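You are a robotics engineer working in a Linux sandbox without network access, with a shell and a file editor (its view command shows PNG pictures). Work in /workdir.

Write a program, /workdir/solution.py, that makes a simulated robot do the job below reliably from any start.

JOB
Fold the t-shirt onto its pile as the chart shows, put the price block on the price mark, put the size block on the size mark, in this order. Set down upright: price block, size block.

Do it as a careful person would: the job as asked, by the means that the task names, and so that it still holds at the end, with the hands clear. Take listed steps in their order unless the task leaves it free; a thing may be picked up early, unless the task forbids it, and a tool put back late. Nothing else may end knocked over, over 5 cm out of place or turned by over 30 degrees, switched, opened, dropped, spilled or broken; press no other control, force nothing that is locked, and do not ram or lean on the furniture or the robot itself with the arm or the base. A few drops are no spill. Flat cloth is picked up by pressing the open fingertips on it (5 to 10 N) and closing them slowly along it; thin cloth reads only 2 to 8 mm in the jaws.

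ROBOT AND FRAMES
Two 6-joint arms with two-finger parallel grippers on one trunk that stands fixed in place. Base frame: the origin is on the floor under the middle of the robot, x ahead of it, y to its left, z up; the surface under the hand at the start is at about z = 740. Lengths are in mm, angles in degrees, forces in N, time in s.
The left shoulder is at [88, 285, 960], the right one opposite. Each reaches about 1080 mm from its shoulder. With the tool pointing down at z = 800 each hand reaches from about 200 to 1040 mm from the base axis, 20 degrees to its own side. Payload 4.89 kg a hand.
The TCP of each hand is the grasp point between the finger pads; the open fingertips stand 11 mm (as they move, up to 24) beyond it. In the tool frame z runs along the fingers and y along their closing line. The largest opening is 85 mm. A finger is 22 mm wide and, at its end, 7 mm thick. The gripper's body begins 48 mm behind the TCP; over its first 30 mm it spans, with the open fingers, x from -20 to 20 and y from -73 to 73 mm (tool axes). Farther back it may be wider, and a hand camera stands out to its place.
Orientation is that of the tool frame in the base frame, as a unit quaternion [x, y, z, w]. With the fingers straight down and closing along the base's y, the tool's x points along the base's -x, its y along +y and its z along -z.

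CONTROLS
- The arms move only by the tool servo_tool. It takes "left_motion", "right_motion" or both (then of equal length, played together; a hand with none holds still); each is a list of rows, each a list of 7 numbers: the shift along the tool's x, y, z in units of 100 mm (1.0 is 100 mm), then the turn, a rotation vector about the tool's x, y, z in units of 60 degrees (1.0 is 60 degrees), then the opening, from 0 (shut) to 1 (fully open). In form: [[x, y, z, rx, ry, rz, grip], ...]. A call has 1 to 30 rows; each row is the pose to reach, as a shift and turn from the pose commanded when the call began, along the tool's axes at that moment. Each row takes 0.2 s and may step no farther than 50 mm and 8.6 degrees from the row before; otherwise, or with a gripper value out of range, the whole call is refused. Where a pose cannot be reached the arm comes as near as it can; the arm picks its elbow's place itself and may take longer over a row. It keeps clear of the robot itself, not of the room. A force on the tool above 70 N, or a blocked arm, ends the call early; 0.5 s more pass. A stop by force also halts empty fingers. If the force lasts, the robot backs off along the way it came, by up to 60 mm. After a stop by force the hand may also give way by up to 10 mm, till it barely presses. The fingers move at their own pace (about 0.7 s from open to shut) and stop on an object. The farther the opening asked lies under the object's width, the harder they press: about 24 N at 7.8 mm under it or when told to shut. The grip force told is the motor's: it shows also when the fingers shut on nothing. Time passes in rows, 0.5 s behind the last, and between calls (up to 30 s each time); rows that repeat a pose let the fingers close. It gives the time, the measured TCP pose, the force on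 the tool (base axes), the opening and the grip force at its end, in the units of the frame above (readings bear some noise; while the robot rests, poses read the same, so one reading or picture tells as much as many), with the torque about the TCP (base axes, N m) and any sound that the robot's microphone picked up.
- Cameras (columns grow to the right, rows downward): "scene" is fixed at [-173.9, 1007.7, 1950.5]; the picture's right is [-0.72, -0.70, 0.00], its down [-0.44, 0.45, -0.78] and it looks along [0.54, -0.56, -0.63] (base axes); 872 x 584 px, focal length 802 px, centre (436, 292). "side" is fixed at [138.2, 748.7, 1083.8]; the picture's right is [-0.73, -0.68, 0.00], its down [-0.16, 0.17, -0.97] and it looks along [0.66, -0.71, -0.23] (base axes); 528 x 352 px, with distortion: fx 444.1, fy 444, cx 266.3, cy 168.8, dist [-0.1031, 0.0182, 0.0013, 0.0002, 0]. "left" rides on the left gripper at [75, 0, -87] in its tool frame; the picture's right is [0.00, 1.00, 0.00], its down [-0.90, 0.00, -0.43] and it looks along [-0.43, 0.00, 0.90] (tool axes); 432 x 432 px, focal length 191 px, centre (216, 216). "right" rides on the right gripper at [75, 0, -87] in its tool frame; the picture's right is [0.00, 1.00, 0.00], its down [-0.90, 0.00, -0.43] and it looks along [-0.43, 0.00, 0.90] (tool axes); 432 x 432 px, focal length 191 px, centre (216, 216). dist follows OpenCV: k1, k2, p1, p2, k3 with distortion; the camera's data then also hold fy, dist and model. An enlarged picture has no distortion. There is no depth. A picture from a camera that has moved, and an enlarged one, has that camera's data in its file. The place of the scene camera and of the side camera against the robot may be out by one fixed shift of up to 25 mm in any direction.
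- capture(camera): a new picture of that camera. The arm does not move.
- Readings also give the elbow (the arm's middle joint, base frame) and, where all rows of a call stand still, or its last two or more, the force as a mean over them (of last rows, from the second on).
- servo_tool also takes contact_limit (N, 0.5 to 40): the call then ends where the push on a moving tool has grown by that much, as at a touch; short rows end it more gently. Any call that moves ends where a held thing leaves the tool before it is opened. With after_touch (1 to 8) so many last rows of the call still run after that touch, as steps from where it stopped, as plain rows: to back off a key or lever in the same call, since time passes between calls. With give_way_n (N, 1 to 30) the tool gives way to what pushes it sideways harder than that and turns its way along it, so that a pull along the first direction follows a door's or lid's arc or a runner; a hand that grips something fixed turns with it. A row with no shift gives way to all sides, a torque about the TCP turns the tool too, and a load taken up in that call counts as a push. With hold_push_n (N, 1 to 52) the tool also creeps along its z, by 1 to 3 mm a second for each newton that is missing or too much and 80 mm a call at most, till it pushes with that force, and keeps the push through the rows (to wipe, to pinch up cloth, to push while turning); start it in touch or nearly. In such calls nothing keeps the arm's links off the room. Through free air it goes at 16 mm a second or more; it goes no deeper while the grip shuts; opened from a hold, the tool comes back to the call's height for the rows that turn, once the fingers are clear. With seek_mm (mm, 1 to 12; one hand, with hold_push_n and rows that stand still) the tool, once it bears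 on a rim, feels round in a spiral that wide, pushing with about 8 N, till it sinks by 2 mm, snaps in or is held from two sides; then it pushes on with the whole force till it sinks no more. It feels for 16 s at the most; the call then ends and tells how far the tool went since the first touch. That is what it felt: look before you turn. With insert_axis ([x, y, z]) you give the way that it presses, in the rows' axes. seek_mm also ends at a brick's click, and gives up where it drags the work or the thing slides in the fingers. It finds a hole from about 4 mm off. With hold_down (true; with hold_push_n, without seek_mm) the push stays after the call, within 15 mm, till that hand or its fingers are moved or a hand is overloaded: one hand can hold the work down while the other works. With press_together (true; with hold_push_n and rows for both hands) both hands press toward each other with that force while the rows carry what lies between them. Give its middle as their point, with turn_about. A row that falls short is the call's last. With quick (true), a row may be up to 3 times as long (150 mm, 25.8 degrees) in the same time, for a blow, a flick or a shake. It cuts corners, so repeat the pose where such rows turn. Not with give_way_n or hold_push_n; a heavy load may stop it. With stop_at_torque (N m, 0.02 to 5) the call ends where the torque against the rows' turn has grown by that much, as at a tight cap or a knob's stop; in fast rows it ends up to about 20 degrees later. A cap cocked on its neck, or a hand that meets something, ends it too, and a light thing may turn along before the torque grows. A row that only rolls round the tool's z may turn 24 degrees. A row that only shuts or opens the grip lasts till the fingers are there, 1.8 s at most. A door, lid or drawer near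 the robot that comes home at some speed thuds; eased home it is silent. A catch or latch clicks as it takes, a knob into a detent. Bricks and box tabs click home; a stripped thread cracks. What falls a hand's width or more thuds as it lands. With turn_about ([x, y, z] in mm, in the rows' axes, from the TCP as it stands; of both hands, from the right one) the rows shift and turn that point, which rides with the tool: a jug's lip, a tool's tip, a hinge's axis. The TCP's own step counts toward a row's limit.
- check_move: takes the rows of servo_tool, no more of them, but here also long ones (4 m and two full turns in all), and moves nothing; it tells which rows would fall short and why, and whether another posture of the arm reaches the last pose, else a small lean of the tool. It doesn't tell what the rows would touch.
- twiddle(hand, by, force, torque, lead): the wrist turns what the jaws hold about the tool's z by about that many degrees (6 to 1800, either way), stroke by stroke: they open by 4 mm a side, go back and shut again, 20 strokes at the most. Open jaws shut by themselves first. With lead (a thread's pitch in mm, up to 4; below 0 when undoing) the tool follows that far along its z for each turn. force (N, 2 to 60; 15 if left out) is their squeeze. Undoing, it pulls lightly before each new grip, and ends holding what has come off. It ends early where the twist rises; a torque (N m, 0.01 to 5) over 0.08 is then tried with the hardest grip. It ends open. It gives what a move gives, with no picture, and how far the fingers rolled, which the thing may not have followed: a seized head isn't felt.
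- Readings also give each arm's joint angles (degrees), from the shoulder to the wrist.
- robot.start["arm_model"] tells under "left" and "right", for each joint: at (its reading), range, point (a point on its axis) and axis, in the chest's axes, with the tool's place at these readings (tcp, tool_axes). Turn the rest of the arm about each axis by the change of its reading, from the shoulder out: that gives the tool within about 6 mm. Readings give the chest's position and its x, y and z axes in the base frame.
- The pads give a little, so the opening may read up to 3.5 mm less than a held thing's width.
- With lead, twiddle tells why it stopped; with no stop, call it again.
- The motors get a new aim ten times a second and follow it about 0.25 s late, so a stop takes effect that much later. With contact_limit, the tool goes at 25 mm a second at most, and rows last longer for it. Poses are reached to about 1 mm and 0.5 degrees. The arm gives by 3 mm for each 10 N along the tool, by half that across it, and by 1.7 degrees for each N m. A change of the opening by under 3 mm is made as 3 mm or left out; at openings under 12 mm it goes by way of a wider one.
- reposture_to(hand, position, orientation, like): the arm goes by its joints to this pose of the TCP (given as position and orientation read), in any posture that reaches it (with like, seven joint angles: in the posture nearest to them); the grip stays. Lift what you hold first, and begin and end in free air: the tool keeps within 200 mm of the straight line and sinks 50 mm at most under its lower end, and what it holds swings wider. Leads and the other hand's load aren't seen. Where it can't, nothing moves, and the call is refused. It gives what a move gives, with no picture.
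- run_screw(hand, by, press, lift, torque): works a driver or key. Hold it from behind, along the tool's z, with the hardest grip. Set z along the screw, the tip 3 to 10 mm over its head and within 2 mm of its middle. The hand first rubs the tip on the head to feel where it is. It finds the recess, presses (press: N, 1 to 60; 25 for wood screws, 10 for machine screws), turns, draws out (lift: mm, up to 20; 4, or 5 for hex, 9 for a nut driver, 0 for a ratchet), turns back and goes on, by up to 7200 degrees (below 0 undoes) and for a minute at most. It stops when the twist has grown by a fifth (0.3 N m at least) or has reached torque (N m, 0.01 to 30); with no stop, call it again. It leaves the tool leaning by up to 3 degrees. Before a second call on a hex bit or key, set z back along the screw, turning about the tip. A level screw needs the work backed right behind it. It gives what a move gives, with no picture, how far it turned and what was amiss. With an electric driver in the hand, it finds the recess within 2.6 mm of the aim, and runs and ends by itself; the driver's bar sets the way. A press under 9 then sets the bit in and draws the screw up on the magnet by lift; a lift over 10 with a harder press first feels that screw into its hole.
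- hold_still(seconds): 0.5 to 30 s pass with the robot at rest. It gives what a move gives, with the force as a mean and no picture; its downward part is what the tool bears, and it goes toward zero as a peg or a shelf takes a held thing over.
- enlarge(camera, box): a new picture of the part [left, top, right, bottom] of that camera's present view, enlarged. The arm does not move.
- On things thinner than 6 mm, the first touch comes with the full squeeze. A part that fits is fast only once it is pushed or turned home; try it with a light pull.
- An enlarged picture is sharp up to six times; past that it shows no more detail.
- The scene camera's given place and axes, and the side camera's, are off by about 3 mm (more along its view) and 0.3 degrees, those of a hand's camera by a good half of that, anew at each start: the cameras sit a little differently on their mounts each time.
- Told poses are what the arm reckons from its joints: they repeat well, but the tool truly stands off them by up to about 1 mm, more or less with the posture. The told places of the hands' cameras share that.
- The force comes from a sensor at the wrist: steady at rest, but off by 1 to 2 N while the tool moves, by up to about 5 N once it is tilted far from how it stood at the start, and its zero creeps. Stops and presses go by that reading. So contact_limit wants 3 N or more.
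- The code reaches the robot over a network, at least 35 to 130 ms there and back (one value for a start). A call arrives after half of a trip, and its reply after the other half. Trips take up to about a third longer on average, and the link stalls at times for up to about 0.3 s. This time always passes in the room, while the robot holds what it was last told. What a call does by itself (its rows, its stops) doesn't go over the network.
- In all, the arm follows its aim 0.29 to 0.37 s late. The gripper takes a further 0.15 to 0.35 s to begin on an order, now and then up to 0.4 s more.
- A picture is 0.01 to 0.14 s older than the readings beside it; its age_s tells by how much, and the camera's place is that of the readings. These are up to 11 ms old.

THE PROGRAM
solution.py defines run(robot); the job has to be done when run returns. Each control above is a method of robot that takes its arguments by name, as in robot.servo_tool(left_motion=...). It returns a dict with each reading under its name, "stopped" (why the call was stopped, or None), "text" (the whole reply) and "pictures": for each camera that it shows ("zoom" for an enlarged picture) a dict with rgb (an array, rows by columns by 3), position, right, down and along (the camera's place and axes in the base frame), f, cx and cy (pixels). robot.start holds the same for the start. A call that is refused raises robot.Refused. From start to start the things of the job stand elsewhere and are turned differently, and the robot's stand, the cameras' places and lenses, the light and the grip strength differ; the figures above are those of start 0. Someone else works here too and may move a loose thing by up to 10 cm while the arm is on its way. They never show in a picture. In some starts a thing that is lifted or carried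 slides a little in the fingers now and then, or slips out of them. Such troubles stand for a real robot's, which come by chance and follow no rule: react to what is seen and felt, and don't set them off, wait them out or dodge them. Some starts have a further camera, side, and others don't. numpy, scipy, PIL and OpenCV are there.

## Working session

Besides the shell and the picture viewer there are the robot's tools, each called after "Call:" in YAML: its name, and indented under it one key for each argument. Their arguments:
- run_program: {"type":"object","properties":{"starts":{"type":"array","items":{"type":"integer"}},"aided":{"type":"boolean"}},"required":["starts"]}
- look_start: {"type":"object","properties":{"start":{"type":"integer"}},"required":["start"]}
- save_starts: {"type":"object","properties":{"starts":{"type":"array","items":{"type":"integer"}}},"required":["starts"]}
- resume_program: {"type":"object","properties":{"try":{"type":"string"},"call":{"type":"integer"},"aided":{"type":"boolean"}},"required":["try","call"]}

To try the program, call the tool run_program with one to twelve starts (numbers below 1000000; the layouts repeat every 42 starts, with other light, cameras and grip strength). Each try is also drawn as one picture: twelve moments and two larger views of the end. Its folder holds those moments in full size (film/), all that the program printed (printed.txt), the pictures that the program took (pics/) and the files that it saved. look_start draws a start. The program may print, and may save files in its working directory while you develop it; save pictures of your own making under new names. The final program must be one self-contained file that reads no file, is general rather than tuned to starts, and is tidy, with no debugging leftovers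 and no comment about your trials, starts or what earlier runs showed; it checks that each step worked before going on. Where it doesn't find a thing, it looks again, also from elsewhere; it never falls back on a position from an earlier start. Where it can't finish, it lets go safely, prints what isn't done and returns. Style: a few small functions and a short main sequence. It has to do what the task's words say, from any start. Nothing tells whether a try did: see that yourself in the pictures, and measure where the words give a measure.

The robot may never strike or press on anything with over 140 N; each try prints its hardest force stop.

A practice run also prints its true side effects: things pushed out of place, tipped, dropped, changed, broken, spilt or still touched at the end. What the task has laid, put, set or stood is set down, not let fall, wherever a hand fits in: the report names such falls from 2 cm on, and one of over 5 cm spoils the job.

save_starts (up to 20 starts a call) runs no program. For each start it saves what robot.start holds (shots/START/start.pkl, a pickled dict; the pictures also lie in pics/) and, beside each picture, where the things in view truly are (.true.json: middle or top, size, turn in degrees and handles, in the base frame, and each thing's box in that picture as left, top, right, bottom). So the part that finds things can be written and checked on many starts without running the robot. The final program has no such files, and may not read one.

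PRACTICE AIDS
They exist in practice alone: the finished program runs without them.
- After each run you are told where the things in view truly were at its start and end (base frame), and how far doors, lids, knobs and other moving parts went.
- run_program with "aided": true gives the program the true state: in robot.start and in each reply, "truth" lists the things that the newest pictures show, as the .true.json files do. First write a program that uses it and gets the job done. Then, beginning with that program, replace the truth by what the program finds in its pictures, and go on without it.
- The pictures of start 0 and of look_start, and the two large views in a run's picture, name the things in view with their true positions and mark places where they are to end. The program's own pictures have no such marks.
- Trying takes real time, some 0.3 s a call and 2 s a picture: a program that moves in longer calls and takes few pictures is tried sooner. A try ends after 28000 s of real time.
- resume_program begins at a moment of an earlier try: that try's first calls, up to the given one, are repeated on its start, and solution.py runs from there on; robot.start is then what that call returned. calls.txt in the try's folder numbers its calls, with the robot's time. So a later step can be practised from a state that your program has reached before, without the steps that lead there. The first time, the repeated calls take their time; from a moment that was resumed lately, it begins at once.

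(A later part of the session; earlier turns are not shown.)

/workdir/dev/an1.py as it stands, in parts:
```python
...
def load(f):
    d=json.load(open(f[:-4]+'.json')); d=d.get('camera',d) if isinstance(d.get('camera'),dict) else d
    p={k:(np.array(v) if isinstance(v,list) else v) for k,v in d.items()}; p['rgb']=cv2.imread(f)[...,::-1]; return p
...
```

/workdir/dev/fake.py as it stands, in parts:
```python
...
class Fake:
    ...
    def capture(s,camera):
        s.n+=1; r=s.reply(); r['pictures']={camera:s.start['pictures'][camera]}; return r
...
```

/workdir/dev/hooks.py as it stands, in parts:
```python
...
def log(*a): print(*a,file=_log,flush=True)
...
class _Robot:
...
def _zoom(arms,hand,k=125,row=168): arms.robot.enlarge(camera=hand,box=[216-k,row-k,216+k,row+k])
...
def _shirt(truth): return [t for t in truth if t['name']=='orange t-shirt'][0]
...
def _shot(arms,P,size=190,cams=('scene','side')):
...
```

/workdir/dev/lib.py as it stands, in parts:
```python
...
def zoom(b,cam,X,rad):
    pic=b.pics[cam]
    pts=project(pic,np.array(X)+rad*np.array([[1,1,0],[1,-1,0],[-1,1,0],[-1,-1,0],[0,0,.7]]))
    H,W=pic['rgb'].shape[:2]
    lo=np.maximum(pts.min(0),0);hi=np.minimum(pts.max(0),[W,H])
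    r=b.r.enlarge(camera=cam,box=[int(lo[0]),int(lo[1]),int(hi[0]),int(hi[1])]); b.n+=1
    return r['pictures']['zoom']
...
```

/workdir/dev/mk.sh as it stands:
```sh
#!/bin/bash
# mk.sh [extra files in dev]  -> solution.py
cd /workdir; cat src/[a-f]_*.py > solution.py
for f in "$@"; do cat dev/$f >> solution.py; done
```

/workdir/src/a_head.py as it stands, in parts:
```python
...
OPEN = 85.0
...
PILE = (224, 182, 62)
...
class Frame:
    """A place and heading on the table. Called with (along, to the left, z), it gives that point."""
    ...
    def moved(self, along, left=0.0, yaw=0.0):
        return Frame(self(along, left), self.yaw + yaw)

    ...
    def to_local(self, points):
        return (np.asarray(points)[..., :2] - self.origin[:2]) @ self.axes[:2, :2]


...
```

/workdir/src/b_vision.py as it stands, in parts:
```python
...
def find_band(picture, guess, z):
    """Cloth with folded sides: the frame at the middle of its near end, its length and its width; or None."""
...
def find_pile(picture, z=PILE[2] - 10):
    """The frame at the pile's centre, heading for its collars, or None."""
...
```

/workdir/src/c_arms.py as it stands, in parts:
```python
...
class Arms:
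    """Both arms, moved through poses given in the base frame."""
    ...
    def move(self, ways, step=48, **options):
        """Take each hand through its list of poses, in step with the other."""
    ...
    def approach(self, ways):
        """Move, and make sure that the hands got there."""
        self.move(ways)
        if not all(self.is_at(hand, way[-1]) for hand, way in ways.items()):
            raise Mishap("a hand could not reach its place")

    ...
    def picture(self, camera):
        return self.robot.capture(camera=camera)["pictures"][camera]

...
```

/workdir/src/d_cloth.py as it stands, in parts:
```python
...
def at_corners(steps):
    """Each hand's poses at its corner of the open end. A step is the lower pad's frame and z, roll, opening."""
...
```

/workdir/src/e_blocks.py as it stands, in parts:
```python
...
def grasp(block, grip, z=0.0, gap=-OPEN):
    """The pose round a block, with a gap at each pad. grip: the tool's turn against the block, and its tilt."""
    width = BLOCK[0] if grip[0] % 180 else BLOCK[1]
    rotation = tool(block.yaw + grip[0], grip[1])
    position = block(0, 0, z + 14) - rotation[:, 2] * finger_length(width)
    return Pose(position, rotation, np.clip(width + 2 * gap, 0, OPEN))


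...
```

```bash
cd /workdir/dev; python3 - <<'EOF'
from an1 import *
d='../runs/034_start42/pics/'
b=find_band(load(d+'091_right.png'),Frame((758,-150),-180),14); p=find_pile(load(d+'095_left.png'))
print(b[0].origin,b[0].yaw,p.origin,p.yaw, b[0].origin[0]-583+8+70*abs(b[0].axes[1,0]))
EOF
cat > x11.py <<'EOF'
def _tr(s,c='scene'):
    s.robot.capture(camera=c); T=s.robot.truth
    log('   PILE',[(np.round(t['centre']).astype(int).tolist(),t['yaw'],t['tilt']) for t in T if t['name'].startswith('folded')],'SHIRT',[np.array(t['corners']).astype(int).tolist() for t in T if t['name']=='orange t-shirt'])
def run(robot):
    arms=Arms(_Robot(robot)); hang=HANG; pile=Frame(PXY,PYAW); fold=pile.moved(-112)
    before, end, z_end = -50, hang - 42, PILE[2] + 28
    steps=[(fold.moved(before + (end - before) * np.sin(t * np.pi / 2)), z_end + (hang - 63) * np.cos(t * np.pi / 2), 50 - 5 * t) for t in np.linspace(0, 1, 15)]
    arms.pose={h:w[0] for h,w in at_corners([(fold.moved(before),PILE[2]+hang+25,50)]).items()}
    for a,b in CUTS:
        arms.move(at_corners(steps[a:b])); _tr(arms)
EOF
```

```text
[ 757.85480499 -152.12719848  740.        ] -180.2807841245398 [788.54276395 176.84141778 740.        ] 11.828038628930571 183.1978461436232
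```

```bash
cd /workdir; echo "HANG=183.1978461436232; PXY=(788.54276395,176.84141778); PYAW=11.828038628930571; CUTS=[(0,15)]" > dev/p.py; dev/mk.sh hooks.py x11.py p.py
```

```text
(no output)
```

Call:
resume_program:
  try: "034_start42"
  call: 81
  aided: true

```text
start 42: the program ran to its end; ended at 164 s after 2 calls; force stops 0; side effects: child tee is still touched; picture: runs/039_start42/film.png
truly, at the start (base frame, mm): orange t-shirt middle [866.0, -223.0, 742.0], its own corners (two of the hem, then the upper outer ends) [[636.0, -393.0, 742.0], [633.0, -60.0, 742.0], [978.0, 30.0, 743.0], [984.0, -474.0, 743.0]], the middle of its top edge [1069.0, -221.0, 742.0], 100% lying open; price block middle [665.0, 371.0, 757.0], turned 94.0 degrees; price mark top [647.0, 240.0, 740.0], turned -90.0 degrees; size block middle [803.0, 378.0, 757.0], turned 112.0 degrees; size mark top [647.0, 145.0, 740.0], turned -90.0 degrees; folded orange t-shirt middle [790.0, 176.0, 792.0], turned -79.0 degrees; folded orange t-shirt middle [801.0, 182.0, 771.0], turned -78.0 degrees; folded orange t-shirt middle [795.0, 186.0, 750.0], turned -80.0 degrees
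truly, at the end (base frame, mm): orange t-shirt middle [778.0, 170.0, 817.0], its own corners (two of the hem, then the upper outer ends) [[802.0, 210.0, 845.0], [804.0, 146.0, 838.0], [781.0, 215.0, 816.0], [819.0, 129.0, 809.0]], the middle of its top edge [791.0, 170.0, 832.0], 21% lying open; price block middle [665.0, 371.0, 757.0], turned 94.0 degrees; price mark top [647.0, 240.0, 740.0], turned -90.0 degrees; size block middle [803.0, 378.0, 757.0], turned 112.0 degrees; size mark top [647.0, 145.0, 740.0], turned -90.0 degrees; folded orange t-shirt middle [790.0, 176.0, 792.0], turned -79.0 degrees; folded orange t-shirt middle [801.0, 182.0, 771.0], turned -78.0 degrees; folded orange t-shirt middle [795.0, 186.0, 750.0], turned -80.0 degrees; folding chart middle [1174.0, -68.0, 879.0], turned -89.0 degrees
```

```bash
cd /workdir; grep -v "truth\|capture" runs/039*/log.txt | cut -c1-300
```

```text
[1] run t=164 | l [786 260 845] e[0.7 0.5 0.1] F[ 0.  -0.1 -1.6] w6.7 f20.4 | r [816 107 849] e[ 0.1 -0.2  2.5] F[ 1.3 -1.1 -0.6] w5.3 f40.6 
   PILE [([790, 176, 792], -79.0, 0), ([801, 182, 771], -78.0, 0), ([795, 186, 750], -80.0, 0)] SHIRT [[[724, 60, 824], [859, 99, 817], [819, 279, 811], [675, 235, 809]]]
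```

```bash
cd /workdir; cat >> dev/p.py <<'EOF'
CUTS=[(0,3),(3,5),(5,6),(6,7),(7,8),(8,10),(10,12),(12,15)]
_tr0=_tr
def _tr(s):
    _tr0(s); t=_shirt(s.robot.truth); pile=Frame(PXY,PYAW); f=pile.moved(-112); c=np.array(t['corners'])
    log('   LOCAL',np.column_stack([f.to_local(c),c[:,2]-740]).round().astype(int).tolist())
    _zoom(s,'left',170,216); _shot(s,pile(-80,0,100),170)
EOF
dev/mk.sh hooks.py x11.py p.py
```

```text
(no output)
```

Call:
resume_program:
  try: "034_start42"
  call: 81
  aided: true

```text
start 42: the program ran to its end; ended at 175 s after 42 calls; force stops 0; side effects: child tee is still touched; picture: runs/040_start42/film.png
truly, at the start (base frame, mm): orange t-shirt middle [866.0, -223.0, 742.0], its own corners (two of the hem, then the upper outer ends) [[636.0, -393.0, 742.0], [633.0, -60.0, 742.0], [978.0, 30.0, 743.0], [984.0, -474.0, 743.0]], the middle of its top edge [1069.0, -221.0, 742.0], 100% lying open; price block middle [665.0, 371.0, 757.0], turned 94.0 degrees; price mark top [647.0, 240.0, 740.0], turned -90.0 degrees; size block middle [803.0, 378.0, 757.0], turned 112.0 degrees; size mark top [647.0, 145.0, 740.0], turned -90.0 degrees; folded orange t-shirt middle [790.0, 176.0, 792.0], turned -79.0 degrees; folded orange t-shirt middle [801.0, 182.0, 771.0], turned -78.0 degrees; folded orange t-shirt middle [795.0, 186.0, 750.0], turned -80.0 degrees
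truly, at the end (base frame, mm): orange t-shirt middle [777.0, 171.0, 817.0], its own corners (two of the hem, then the upper outer ends) [[802.0, 210.0, 845.0], [804.0, 146.0, 837.0], [780.0, 216.0, 815.0], [818.0, 129.0, 809.0]], the middle of its top edge [791.0, 170.0, 831.0], 21% lying open; price block middle [665.0, 371.0, 757.0], turned 94.0 degrees; price mark top [647.0, 240.0, 740.0], turned -90.0 degrees; size block middle [803.0, 378.0, 757.0], turned 112.0 degrees; size mark top [647.0, 145.0, 740.0], turned -90.0 degrees; folded orange t-shirt middle [790.0, 176.0, 792.0], turned -79.0 degrees; folded orange t-shirt middle [801.0, 182.0, 771.0], turned -78.0 degrees; folded orange t-shirt middle [795.0, 186.0, 750.0], turned -80.0 degrees; folding chart middle [1174.0, -68.0, 879.0], turned -89.0 degrees
```

```bash
cd /workdir; grep "LOCAL\|PILE" runs/040*/log.txt | cut -c1-130 | sed 's/SHIRT.*//'; ls runs/040*/pics | grep -c zoom.png; python3 dev/sheet.py 2>&1 | tail -1; cat dev/sheet.py
```

```text
   PILE [([790, 176, 792], -79.0, 0), ([801, 182, 771], -78.0, 0), ([795, 186, 750], -80.0, 0)] 
   LOCAL [[-25, -96, 65], [14, -94, 167], [17, 92, 177], [-30, 81, 59]]
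   PILE [([790, 176, 792], -79.0, 0), ([801, 182, 771], -78.0, 0), ([795, 186, 750], -80.0, 0)] 
   LOCAL [[-22, -95, 50], [52, -94, 167], [52, 92, 178], [-26, 82, 54]]
   PILE [([790, 176, 792], -79.0, 0), ([801, 182, 771], -78.0, 0), ([795, 186, 750], -80.0, 0)] 
   LOCAL [[-20, -96, 57], [72, -93, 172], [70, 92, 171], [-24, 82, 60]]
   PILE [([790, 176, 792], -79.0, 0), ([801, 182, 771], -78.0, 0), ([795, 186, 750], -80.0, 0)] 
   LOCAL [[-15, -97, 64], [89, -92, 165], [88, 92, 163], [-20, 80, 66]]
   PILE [([790, 176, 792], -79.0, 0), ([801, 182, 771], -78.0, 0), ([795, 186, 750], -80.0, 0)] 
   LOCAL [[-7, -98, 73], [104, -93, 144], [104, 93, 154], [-13, 77, 72]]
   PILE [([790, 176, 792], -79.0, 0), ([801, 182, 771], -78.0, 0), ([795, 186, 750], -80.0, 0)] 
   LOCAL [[14, -100, 80], [132, -94, 123], [131, 92, 133], [3, 75, 73]]
   PILE [([790, 176, 792], -79.0, 0), ([801, 182, 771], -78.0, 0), ([795, 186, 750], -80.0, 0)] 
   LOCAL [[19, -100, 82], [149, -92, 109], [142, 99, 111], [10, 81, 67]]
   PILE [([790, 176, 792], -79.0, 0), ([801, 182, 771], -78.0, 0), ([795, 186, 750], -80.0, 0)] 
   LOCAL [[23, -100, 84], [166, -91, 77], [162, 93, 71], [12, 82, 69]]
24
IndexError: list index out of range
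import sys,glob,cv2,numpy as np,os
d=sys.argv[1]; pat=sys.argv[2] if len(sys.argv)>2 else 'zoom'
fs=[f for dd in sorted(glob.glob(d)) for f in sorted(glob.glob(f'{dd}/pics/*.png')) if not os.path.basename(f).startswith('000') and (pat=='all' or pat in os.path.basename(f))]
if len(sys.argv)>3: fs=eval('fs'+sys.argv[3])
W,H=(530,400)
cols=3 if len(fs)>4 else 2
if len(fs)>9: cols=4; W,H=440,340
if len(fs)>16: cols=6; W,H=300,300
ims=[]
for f in fs:
    im=cv2.imread(f); k=min(W/im.shape[1],H/im.shape[0]); im=cv2.resize(im,None,fx=k,fy=k,interpolation=cv2.INTER_AREA)
    im=(255*(im/255.)**0.8).astype(np.uint8)
    c=np.zeros((H,W,3),np.uint8); c[:im.shape[0],:im.shape[1]]=im[:H,:W]
    cv2.putText(c,f.split('/')[-3][4:]+' '+os.path.basename(f)[:-4],(4,16),0,.55,(0,255,255),2); ims.append(c)
while len(ims)%cols: ims.append(ims[0]*0)
cv2.imwrite('/workdir/dev/sheet.png',np.vstack([np.hstack(ims[i:i+cols]) for i in range(0,len(ims),cols)]))
```

```bash
cd /workdir; python3 - <<'EOF'
import glob,cv2,numpy as np
fs=sorted(glob.glob('runs/040*/pics/*zoom.png'))
rows=[np.hstack([(255*(cv2.resize(cv2.imread(fs[3*i+k]),(300,300),interpolation=cv2.INTER_AREA)/255.)**.75).astype(np.uint8) for i in(0,1,2,3,5,7)]) for k in range(3)]
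cv2.imwrite('dev/sheet.png',np.vstack(rows))
EOF
```

```text
(no output)
```

View /workdir/dev/sheet.png

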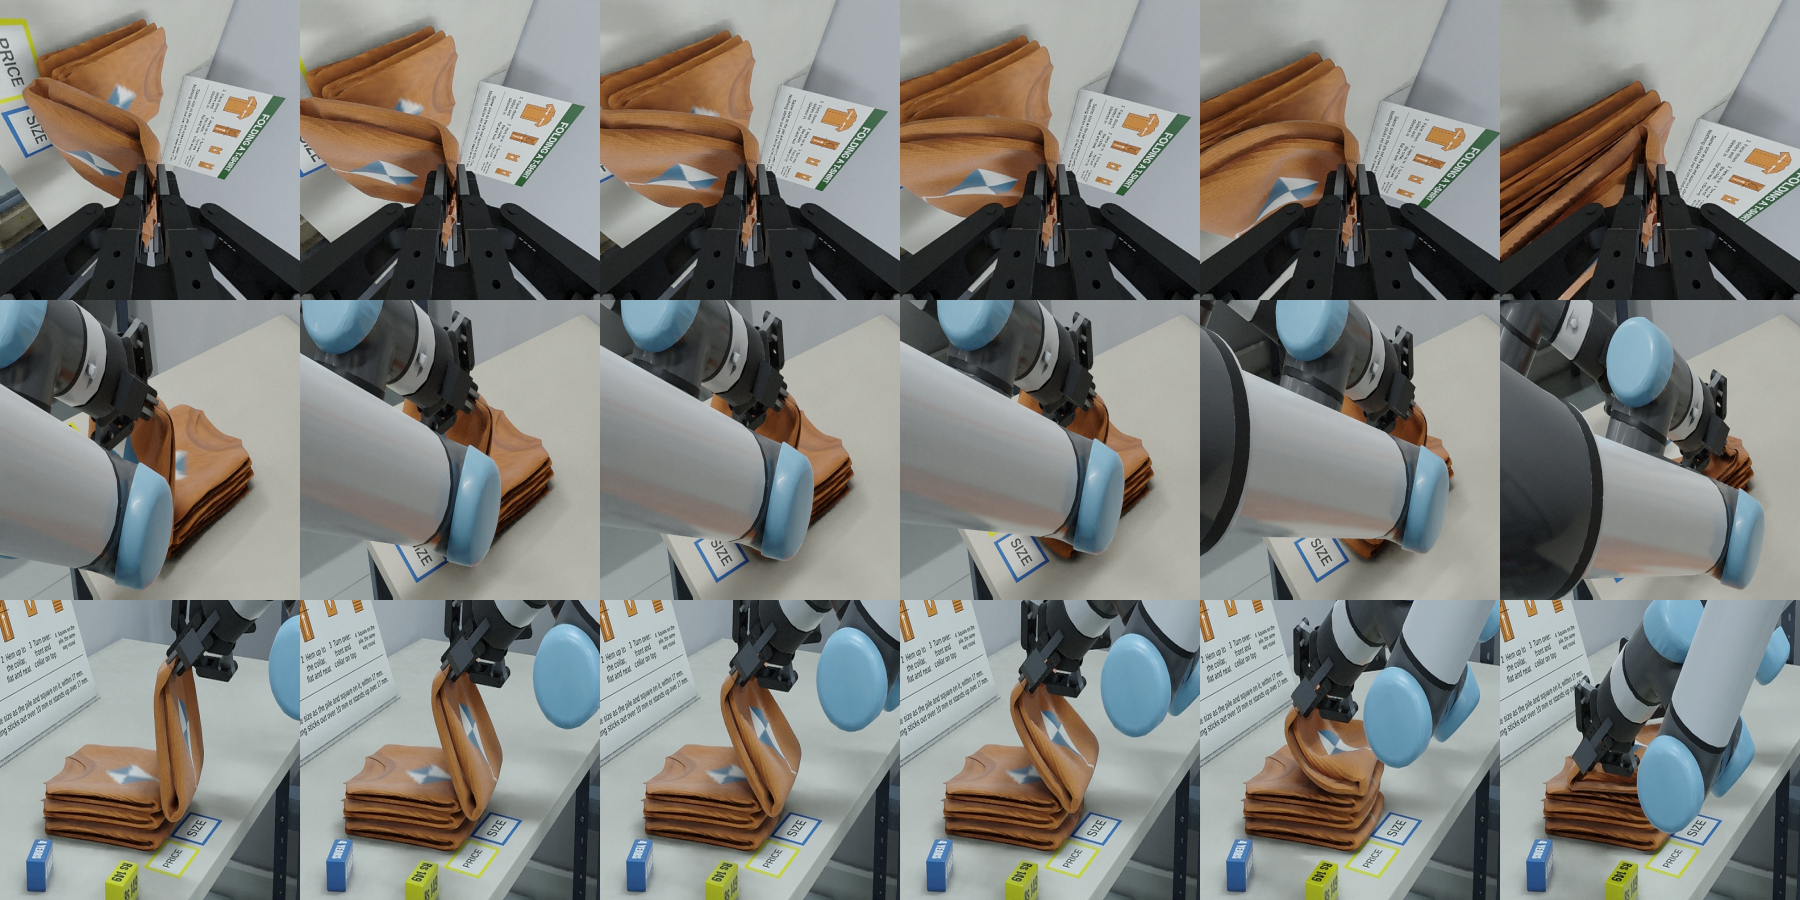

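```bash
cd /workdir; for d in runs/034*; do echo "== ${d##*start}" $(sed -n '/check_square/,$p' $d/log.txt | grep -E "find_block|let_go|stands_at|stopped" | sed 's/.*find_block //; s/^\(\[[0-9]*\]\) let_go.*/\1LETGO/; s/.*stands_at //; s/^\(\[[0-9]*\]\) \([a-z_]*\).*stopped.*/\1\2/; s/F(/(/'); done; for d in runs/032*; do echo "== ${d##*start}" $(sed -n '/pile fold end/,$p' $d/log.txt | grep -E "find_block|let_go|stands_at|stopped" | sed 's/.*find_block //; s/^\(\[[0-9]*\]\) let_go.*/\1LETGO/; s/.*stands_at //; s/^\(\[[0-9]*\]\) \([a-z_]*\).*stopped.*/\1\2/; s/F(/(/'); done | grep LETGO
```

```text
== 42 (664,372,94.1) (804,379,112.6) (663,372,93.8) [103]put_down True (804,379,112.4) None (801,378,112.2) [117]put_down True True
== 43 (663,412,63.4) (752,451,28.4) (663,412,63.4) [104]LETGO False (637,473,65.6) (750,450,27.6) (637,473,65.2) [114]put_down True (753,451,28.3) None (751,450,28.1) [128]put_down True True
== 49 (844,335,150.8) (711,329,138.4) (842,334,151.4) [105]put_down True (711,329,137.6) None (710,328,137.0) [118]put_down True True
== 52 (641,335,76.6) (839,351,109.9) (641,335,76.8) [103]put_down True (839,350,109.4) None (836,349,108.4) [115]put_down [116]LETGO False (688,354,86.8) (633,190,90.0) (685,355,90.0) [126]put_down True True
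== 54 (769,282,66.8) (886,335,5.7) (768,283,66.8) [103]put_down True (886,335,6.3) None (885,335,7.1) [117]put_down True True
== 56 (758,361,46.2) (890,331,11.3) (757,363,46.5) [103]put_down True (890,331,10.3) None (890,333,10.7) [117]put_down True True
== 57 (727,400,1.3) (916,408,70.6) (724,400,1.8) [104]put_down False None None False (682,235,90.0) (913,408,70.6) None [113]LETGO False None None True (916,408,69.0) None (915,409,69.4) [128]put_down True False None (704,142,104.0) False (682,235,90.0) (701,145,103.7) (686,238,90.0) [140]pick_up [141]LETGO False (709,289,90.0) (702,142,105.0) (708,290,90.0) [151]put_down True
== 59 (642,363,135.0) (830,332,49.4) (642,363,137.1) [103]put_down True (830,332,50.2) None (827,332,49.6) [117]put_down True True
== 60 (825,262,152.4) (693,286,17.1) (824,259,150.9) [104]put_down True (667,317,21.8) None (668,314,21.0) [118]put_down True True
== 62 (713,296,168.7) (790,306,149.6) (712,296,169.4) [106]put_down True (790,306,149.7) None (791,308,147.7) [120]put_down True True
== 63 (824,293,7.6) (730,321,132.5) (823,294,7.4) [104]put_down True (730,321,132.3) None (729,322,132.7) [118]put_down True True
== 64 (649,353,146.3) (808,363,36.9) (648,353,146.3) [107]put_down True (808,363,36.9) None (807,363,37.6) [121]put_down True True
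== 11 (898,372,0.0) (725,362,132.3) (896,374,177.4) [102]LETGO False (940,333,176.6) (725,362,130.6) (938,335,176.0) [112]put_down True (725,362,131.2) None (725,363,132.0) [125]put_down True True
== 13 (786,253,83.9) (717,253,26.6) (784,254,83.7) [105]put_down True (717,253,26.6) None (716,252,26.1) [117]LETGO False (810,271,27.2) (654,93,90.0) (810,271,26.6) [127]put_down True True
== 17 (640,362,136.5) (829,330,49.1) (641,361,135.0) [110]put_down True (829,330,49.6) None (826,332,49.4) [122]put_down [123]LETGO False (826,329,48.8) (621,191,90.0) (826,331,47.9) [133]put_down True True
== 19 (778,311,155.0) (946,308,119.2) (780,310,154.7) [103]LETGO False (862,319,153.4) (946,308,119.5) (863,317,153.4) [113]put_down True (946,309,119.4) None (944,307,119.7) [126]put_down True True
== 21 (821,296,8.1) (726,325,132.5) (825,297,7.6) [111]put_down True (726,325,132.7) None (725,323,133.2) [121]pick_up [122]LETGO False (691,373,131.5) (646,195,77.2) (690,370,131.2) [132]put_down True True
== 8 (784,301,0.0) (870,308,172.9) (783,302,177.4) [102]LETGO False (749,356,180.0) (870,307,171.6) (749,354,-0.0) [112]put_down True (871,308,172.2) None (872,308,171.9) [125]put_down True True
```

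```bash
cd /workdir; grep -n "plan_grasp" -B4 -A8 runs/034_start43/log.txt | grep -v truth | head -14 | cut -c1-150; cat > dev/x12.py <<'EOF'
def run(robot):
    arms=Arms(_Robot(robot)); block=Frame((663,412),63.4); grip=(270,10)
    arms.approach({"left": [grasp(block, grip, 130, OPEN), grasp(block, grip, 90, OPEN)]}); arms.picture('left')
    arms.approach({"left": [grasp(block, grip, z, 11) for z in (90, 60, 35)]}); arms.picture('left')
    arms.move({"left": [grasp(block, grip, 0, 11)]}, step=5, contact_limit=6); arms.picture('left')
EOF
dev/mk.sh hooks.py x12.py; sed -n '/check_square/,$p' runs/034_start57/log.txt | grep -v truth | sed -n '8,75p' | cut -c1-150
```

```text
135-[98] capture left
136-  > find_block F(663,412,63.4)
137-  > find_block F(752,451,28.4)
138:  > plan_grasp ((270 10) F(647,291,-270.0))
139-[99] approach<pick_up t=184 | l [659 413 864] e[-1.  -0.4  0.4] F[ 0.3 -0.2 -0.2] w85.2 f0.1 
141-[100] capture left
142-  > find_block F(663,412,63.4)
143-[101] approach<pick_up t=186 | l [658 414 809] e[-1.6  0.2 -0.1] F[ 0.8 -0.4  0.8] w77.2 f0.0 
144-[102] pick_up<set_block t=188 | l [660 414 774] e[0.6 0.2 0.5] F[ 0.3 -0.1 -0.1] w77.2 f0.1 
145-[103] pick_up<set_block t=190 | l [660 414 774] e[0.6 0.3 0.5] F[ 0.2 -0.2  0.1] w0.0 f21.5 
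146-[104] let_go<recovering t=192 | l [660 414 834] e[0.3 0.1 0.2] F[ 1.2 -0.4 -0.4] w21.9 f0.0 | r [ 597 -519 1058] e[ 0.1 -0.1  0.6] F[-0.1  0.6 -0.
--
150-[107] capture left
151-  > stands_at False
[94] make_way<check_square t=187 | l [ 853  240 1090] e[-0.2  0.  -0.2] F[-0.1  0.  -0.3] w85.1 f0.1 
[95] enlarge left
[96] make_way<look t=188 | l [ 828  339 1041] e[-0.5  0.   0.6] F[-0.1 -0.2  0.3] w85.1 f0.0 
[97] capture left
  > find_block F(727,400,1.3)
  > find_block F(916,408,70.6)
  > plan_grasp ((270 10) F(695,236,-270.0))
[98] approach<pick_up t=192 | l [726 402 863] e[-0.5 -0.8 -0.4] F[ 0.5  0.3 -0.1] w85.1 f0.0 
[99] capture left
  > find_block F(724,400,1.8)
[100] approach<pick_up t=195 | l [722 402 809] e[-0.9 -1.2 -0.1] F[ 0.3 -0.1  0. ] w77.1 f0.1 
[101] pick_up<set_block t=197 | l [723 405 774] e[-0.1  1.1 -0.1] F[0.6 0.  0. ] w77.1 f0.1 
[102] pick_up<set_block t=200 | l [723 405 774] e[-0.2  0.9  0.2] F[ 0.2  0.  -0.2] w54.7 f24.7 
[103] put_down<set_block t=204 | l [692 237 789] e[0.2 1.  0.2] F[1.2 1.3 2.4] w55.2 f24.5 
[104] put_down<set_block t=205 | l [692 237 789] e[ 0.3  0.9 24.1] F[0.7 0.4 0.7] w55.2 f25.3 stopped in row 3 (left hand): the force on the tool chan
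[105] put_down<set_block t=206 | l [692 237 789] e[-0.1  0.   0. ] F[ 0.6  0.1 -0.3] w65.9 f0.0 
[106] put_down<set_block t=208 | l [692 237 909] e[-0.1  0.3 -0.3] F[ 0.5 -0.1 -0.3] w65.9 f0.1 
[107] make_way<look t=209 | l [ 685  236 1040] e[-0.4 -0.3 -0.2] F[ 0.4 -0.9 -0.6] w85.1 f0.1 
[108] capture left
  > stands_at False
  > find_block None
  > find_block None
[109] make_way<look t=211 | l [ 635  307 1069] e[ 0.   0.6 -0.6] F[ 0.5 -0.7 -0.7] w85.1 f0.1 
[110] capture left
  > stands_at False
  > find_block F(682,235,90.0)
  > find_block F(913,408,70.6)
  > plan_grasp ((270 10) F(695,236,-270.0))
[111] approach<pick_up t=214 | l [678 235 864] e[-0.1 -0.2  0. ] F[ 0.7 -0.6  0.6] w85.1 f0.1 
[112] capture left
  > find_block None
[113] let_go<recovering t=216 | l [678 235 924] e[-0.7  0.1 -0.3] F[ 0.7  0.2 -0.1] w85.1 f0.1 | r [ 599 -520 1060] e[-1.   0.2 -0.1] F[ 0.  -0.1 -0.6
[114] make_way<look t=217 | r [ 599 -520 1000] e[-0.7  0.   0. ] F[-0.1 -0.4 -0.5] w85.1 f0.0 
[115] make_way<look t=219 | l [ 672  234 1040] e[ 0.2 -0.4 -0.2] F[ 0.3 -1.  -0.7] w85.1 f0.0 
[116] capture left
  > stands_at False
  > find_block None
  > find_block None
[117] make_way<look t=220 | l [ 621  305 1070] e[-0.6 -0.3  0. ] F[ 0.2 -0.4 -0.5] w85.1 f0.0 
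[118] capture left
  > stands_at True
[119] make_way<look t=223 | l [ 829  339 1040] e[-0.1 -0.2 -0.4] F[ 0.3 -0.4 -0.5] w85.1 f0.0 
[120] capture left
  > find_block F(916,408,69.0)
  > find_block None
  > plan_grasp ((270 10) F(699,145,-254.8))
[121] approach<pick_up t=225 | l [912 409 864] e[-0.2 -0.   0.5] F[ 0.2 -0.5  0.1] w85.1 f0.0 
[122] capture left
  > find_block F(915,409,69.4)
[123] approach<pick_up t=227 | l [911 410 809] e[ 0.  -0.  -0.1] F[ 0.9  0.  -0.3] w77.1 f0.0 
[124] pick_up<set_block t=229 | l [911 410 774] e[0.1 0.1 0.1] F[ 0.9 -0.1  0. ] w77.1 f0.1 
[125] pick_up<set_block t=232 | l [911 410 774] e[0.1 0.2 0.2] F[0.9 0.1 0.1] w54.7 f24.3 
[126] put_down<set_block t=239 | l [680 262 817] e[-0.  -0.  -0.6] F[ 0.7 -0.1 -0.5] w54.7 f24.2 
[127] put_down<set_block t=242 | l [695 144 788] e[-0.2 -0.1 -0.3] F[ 0.5 -0.1 -0.6] w54.7 f25.2 
[128] put_down<set_block t=244 | l [696 144 783] e[-0.1 -0.1 17.9] F[ 0.7 -0.4  0.5] w54.7 f25.0 stopped in row 4 (left hand): the force on the tool c
[129] put_down<set_block t=245 | l [696 144 783] e[0. 0. 0.] F[ 0.6 -0.3  0.2] w65.9 f0.1 
[130] put_down<set_block t=247 | l [695 144 902] e[-0.5  0.5 -0.2] F[ 0.7 -0.5 -0.4] w65.9 f0.1 
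[131] make_way<look t=248 | l [ 688  144 1040] e[-1.1 -0.6 -0.5] F[ 0.2 -0.8 -0.5] w85.1 f0.1 
[132] capture left
  > stands_at True
[133] make_way<look t=250 | l [ 684  236 1040] e[-0.8 -0.1 -0.2] F[ 0.9 -0.9 -0.4] w85.1 f0.1 
[134] capture left
  > stands_at False
  > find_block None
  > find_block F(704,142,104.0)
[135] make_way<look t=251 | l [ 634  306 1070] e[-0.6 -0.5 -0.3] F[ 0.7 -0.2 -0.2] w85.1 f0.1 
[136] capture left
  > stands_at False
```

Call:
resume_program:
  try: "034_start43"
  call: 98
  aided: true

```text
start 43: the program ran to its end; ended at 188 s after 6 calls; force stops 0; side effects: none; picture: runs/041_start43/film.png
truly, at the start (base frame, mm): orange t-shirt middle [849.0, -193.0, 742.0], its own corners (two of the hem, then the upper outer ends) [[626.0, -371.0, 742.0], [610.0, -38.0, 742.0], [951.0, 65.0, 743.0], [976.0, -440.0, 743.0]], the middle of its top edge [1052.0, -183.0, 742.0], 100% lying open; price block middle [663.0, 409.0, 757.0], turned 63.0 degrees; price mark top [647.0, 290.0, 740.0], turned -90.0 degrees; size block middle [752.0, 449.0, 757.0], turned -152.0 degrees; size mark top [647.0, 195.0, 740.0], turned -90.0 degrees
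truly, at the end (base frame, mm): orange t-shirt middle [834.0, 219.0, 814.0], its own corners (two of the hem, then the upper outer ends) [[941.0, 259.0, 815.0], [947.0, 202.0, 816.0], [836.0, 256.0, 815.0], [860.0, 178.0, 811.0]], the middle of its top edge [935.0, 227.0, 808.0], 27% lying open; price block middle [638.0, 471.0, 757.0], turned 65.0 degrees; price mark top [647.0, 290.0, 740.0], turned -90.0 degrees; size block middle [752.0, 449.0, 757.0], turned -152.0 degrees; size mark top [647.0, 195.0, 740.0], turned -90.0 degrees; folded orange t-shirt middle [854.0, 217.0, 750.0], turned -88.0 degrees; folded orange t-shirt middle [847.0, 211.0, 792.0], turned -86.0 degrees; folded orange t-shirt middle [860.0, 214.0, 771.0], turned -85.0 degrees; basket tray middle [545.0, -895.0, 978.0], turned 179.0 degrees
```

```bash
cd /workdir; python3 - <<'EOF'
import glob,cv2,numpy as np
fs=sorted(glob.glob('runs/034_start57/pics/*_left.png'))[-15:]
print([f[-12:-9] for f in fs])
ims=[(255*(cv2.resize(cv2.imread(f)[40:300,86:346],(330,330))/255.)**.8).astype(np.uint8) for f in fs]
cv2.imwrite('dev/sheet.png',np.vstack([np.hstack(ims[i:i+5]) for i in (0,5,10)]))
EOF
```

```text
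['125', '135', '137', '139', '144', '146', '148', '150', '162', '164', '166', '168', '175', '177', '187']
```

View /workdir/dev/sheet.png

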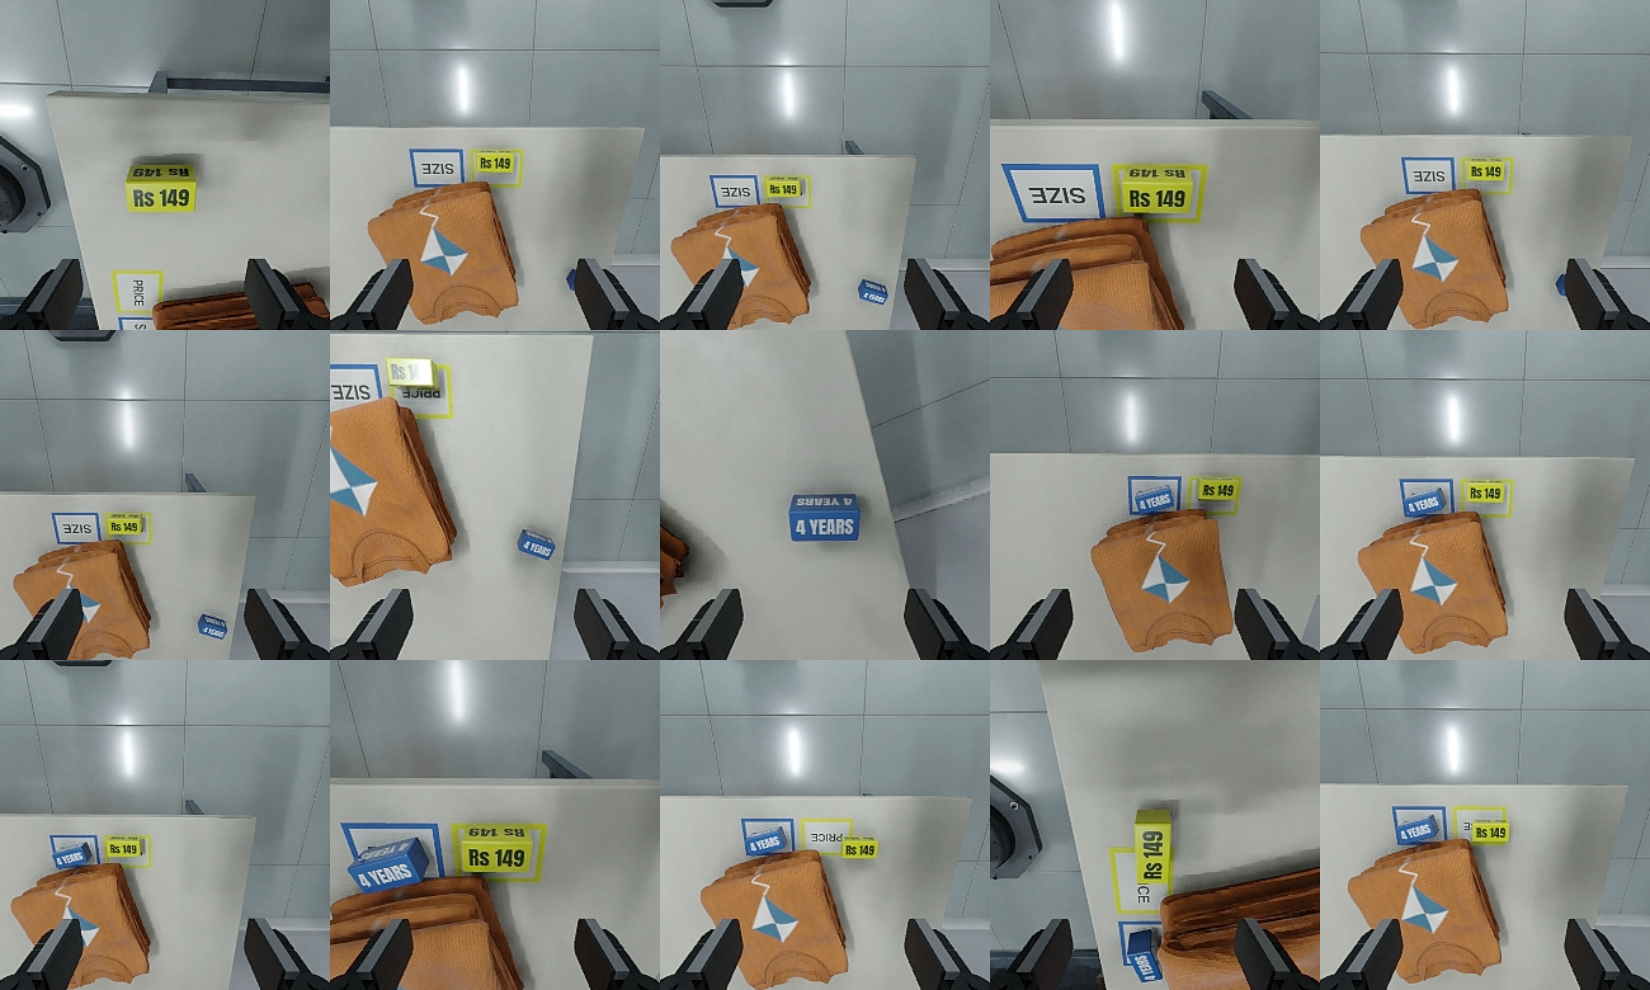

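```bash
cd /workdir/dev; python3 an1.py '../runs/034*'; cp t.png t1.png; python3 scan.py '../runs/034*/scan*'; python3 - <<'EOF'
import cv2,numpy as np
a,b=cv2.imread('t1.png'),cv2.imread('t.png'); print(a.shape,b.shape)
EOF
```

```text
034 42 before: sides 0.9 -1.5 fold -0.3 | after: fit [11.  9.] 2.1 share 0.71 edges [7.7 1.1 4.1] kite [-31.  -8.] -2.7
034 43 before: sides 0.0 -0.3 fold 0.8 | after: fit [-0.  6.] 3.0 share 0.95 edges [2.3 1.8 0.8] kite [-37.   4.] -2.6
034 49 before: sides 0.5 0.9 fold -3.4 | after: fit [-3. -4.] 3.1 share 0.96 edges [2.8 3.3 2.4] kite [-38.  -1.] 0.2
034 52 before: sides -0.1 -1.8 fold -2.1 | after: fit [ 3. -1.] -3.5 share 0.98 edges [-1.7 -5.5 -2.5] kite [-36.   4.] -2.8
034 54 before: sides 0.1 1.3 fold -1.4 | after: fit [0. 3.] 4.1 share 0.88 edges [5.2 7.2 5.4] kite [-37. -12.] 3.0
034 56 before: sides -1.7 0.0 fold 1.2 | after: fit [-4. -3.] -2.0 share 0.98 edges [-3.4 -3.2 -4.4] kite [-37.   5.] -2.6
034 57 before: sides 0.4 0.4 fold -0.7 | after: fit [3. 1.] 0.6 share 0.98 edges [ 0.8 -0.7 -0.3] kite [-33.   2.] 0.3
034 59 before: sides -0.8 -0.5 fold 0.7 | after: fit [ 7. -1.] 1.5 share 1.00 edges [1.6 1.6 0.3] kite [-25.  -3.] -1.3
034 60 before: sides -1.8 0.5 fold -0.6 | after: fit [-5. -2.] 0.9 share 0.89 edges [-2.5 -1.7  0.1] kite [-37.  10.] 1.0
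034 62 before: sides 0.1 -0.4 fold -1.1 | after: fit [-4. -2.] 0.1 share 0.96 edges [1.  0.9 0.1] kite [-37.   0.] 0.5
034 63 before: sides -0.7 -2.8 fold -3.4 | after: fit [ 5. -2.] -1.7 share 0.88 edges [-0.5 -3.2 -2.7] kite [-31.   3.] 0.4
034 64 before: sides -1.5 2.1 fold 1.6 | after: fit [ 2. -1.] -0.4 share 0.89 edges [-1.8  0.4 -1.1] kite [-35.   6.] 0.2
034/42_094_pile z pct 5,25,50,75,95,99.5: [ 6. 12. 18. 22. 26. 29.]
034/43_096_pile z pct 5,25,50,75,95,99.5: [10. 14. 18. 22. 26. 28.]
034/49_095_pile z pct 5,25,50,75,95,99.5: [18. 24. 28. 29. 30. 32.]
034/52_094_pile z pct 5,25,50,75,95,99.5: [10. 17. 22. 26. 29. 30.]
034/54_094_pile z pct 5,25,50,75,95,99.5: [11. 20. 24. 29. 34. 40.]
034/56_094_pile z pct 5,25,50,75,95,99.5: [11. 17. 20. 24. 29. 32.]
034/57_095_pile z pct 5,25,50,75,95,99.5: [10. 16. 20. 23. 24. 28.]
034/59_094_pile z pct 5,25,50,75,95,99.5: [12. 17. 22. 24. 28. 29.]
034/60_094_pile z pct 5,25,50,75,95,99.5: [12. 18. 23. 26. 29. 34.]
034/62_096_pile z pct 5,25,50,75,95,99.5: [12. 16. 22. 24. 26. 28.]
034/63_094_pile z pct 5,25,50,75,95,99.5: [ 8. 14. 18. 23. 28. 28.]
034/64_098_pile z pct 5,25,50,75,95,99.5: [10. 16. 18. 23. 29. 30.]
(840, 1200, 3) (1352, 1728, 3)
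```

View /workdir/dev/t1.png

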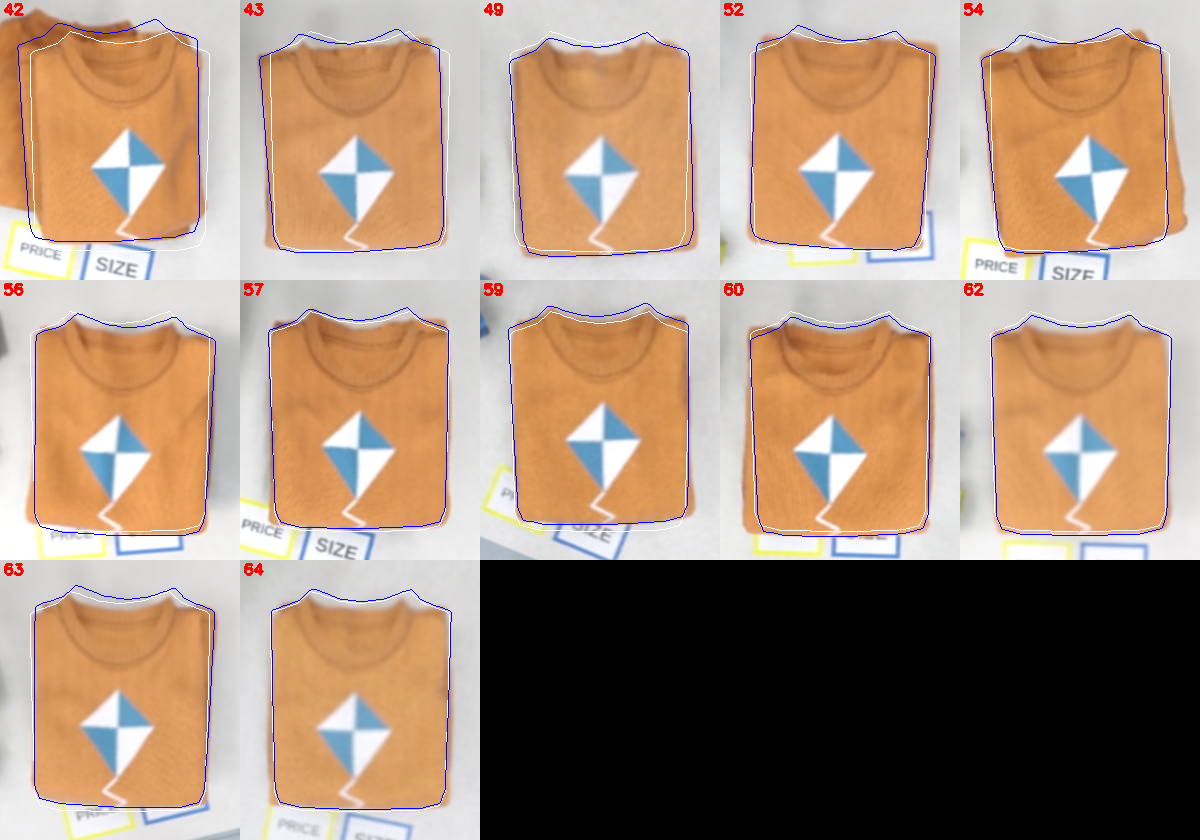

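View /workdir/dev/t.png

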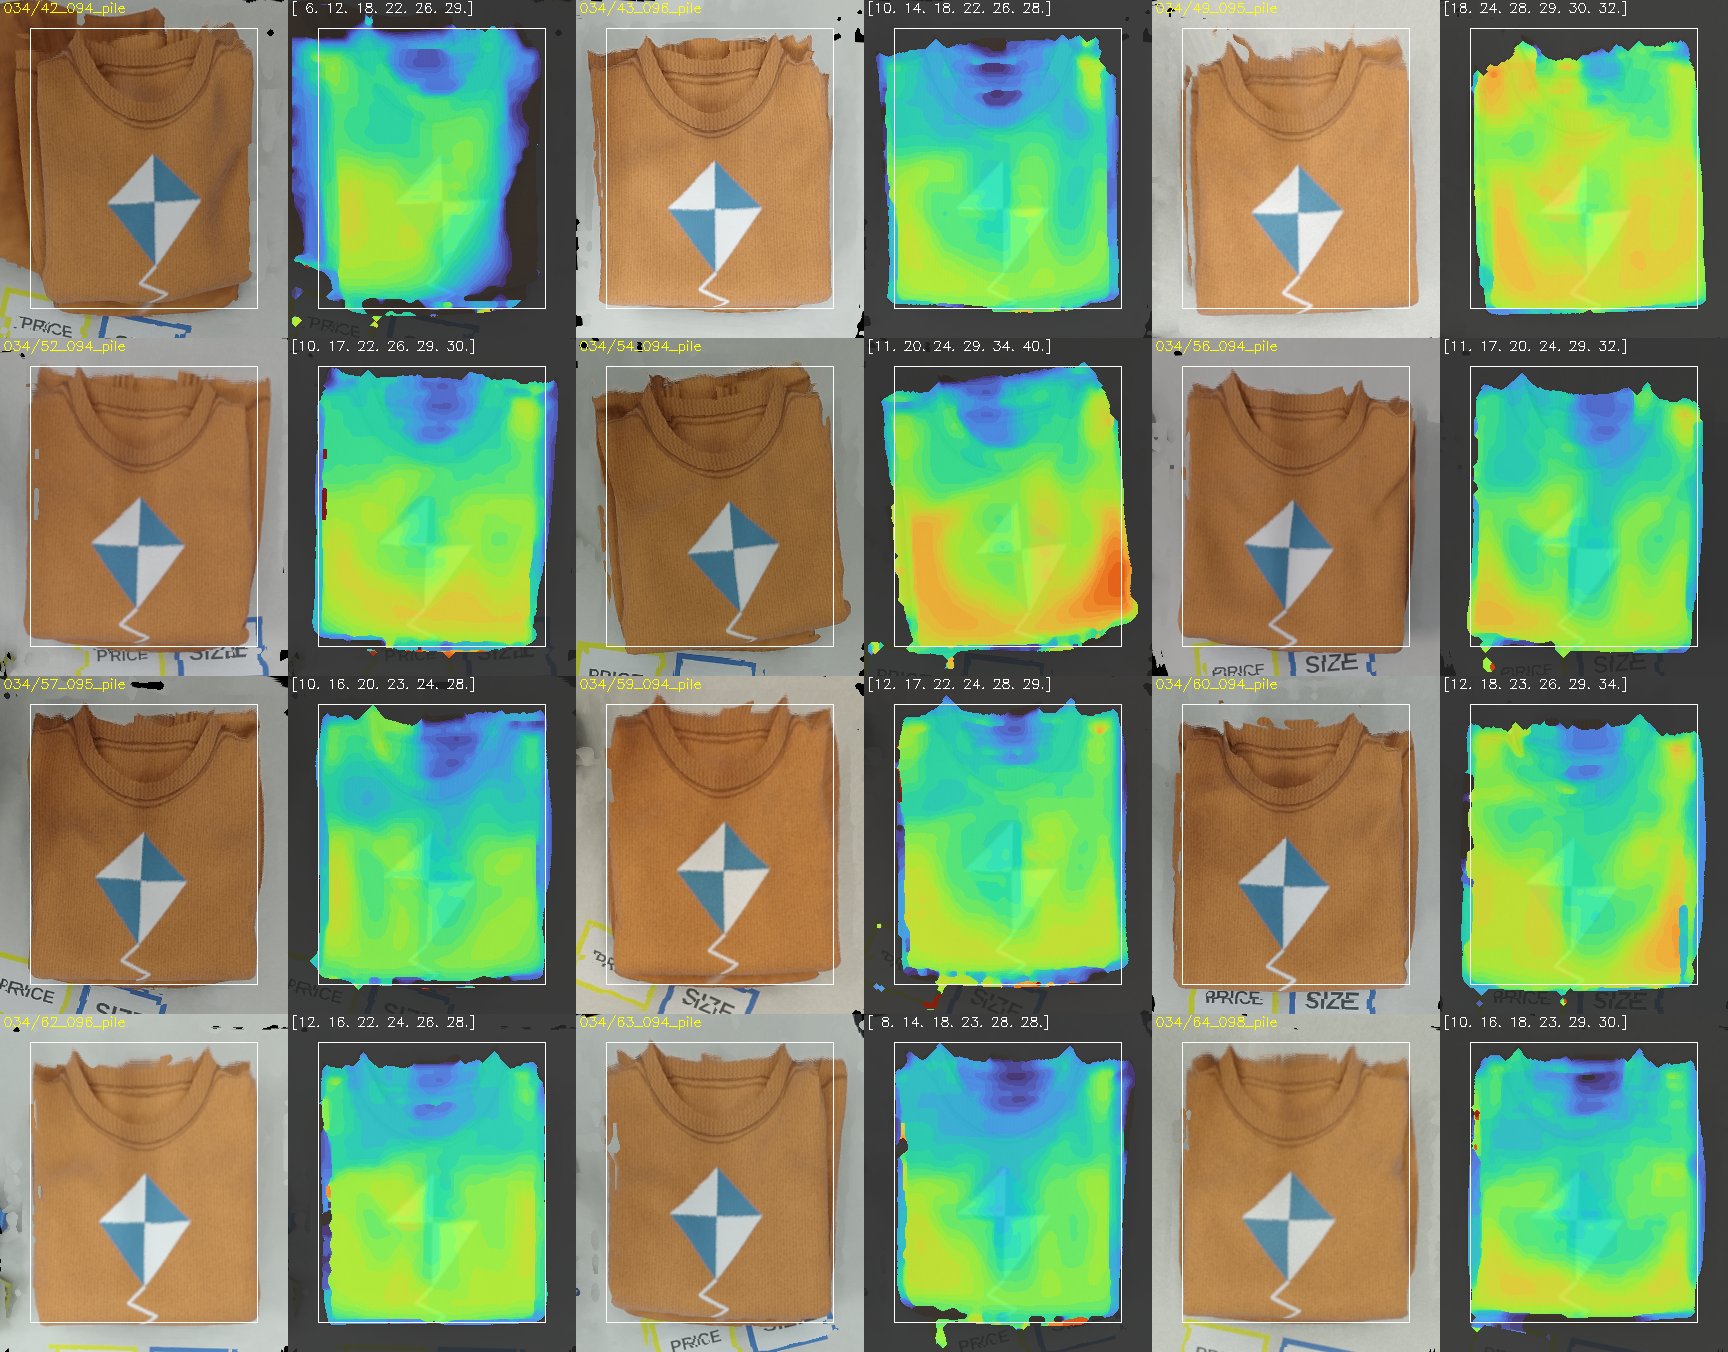

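```bash
cd /workdir; python3 dev/sheet.py 'runs/034_start54' zoom '[:12]'
```

```text
(no output)
```

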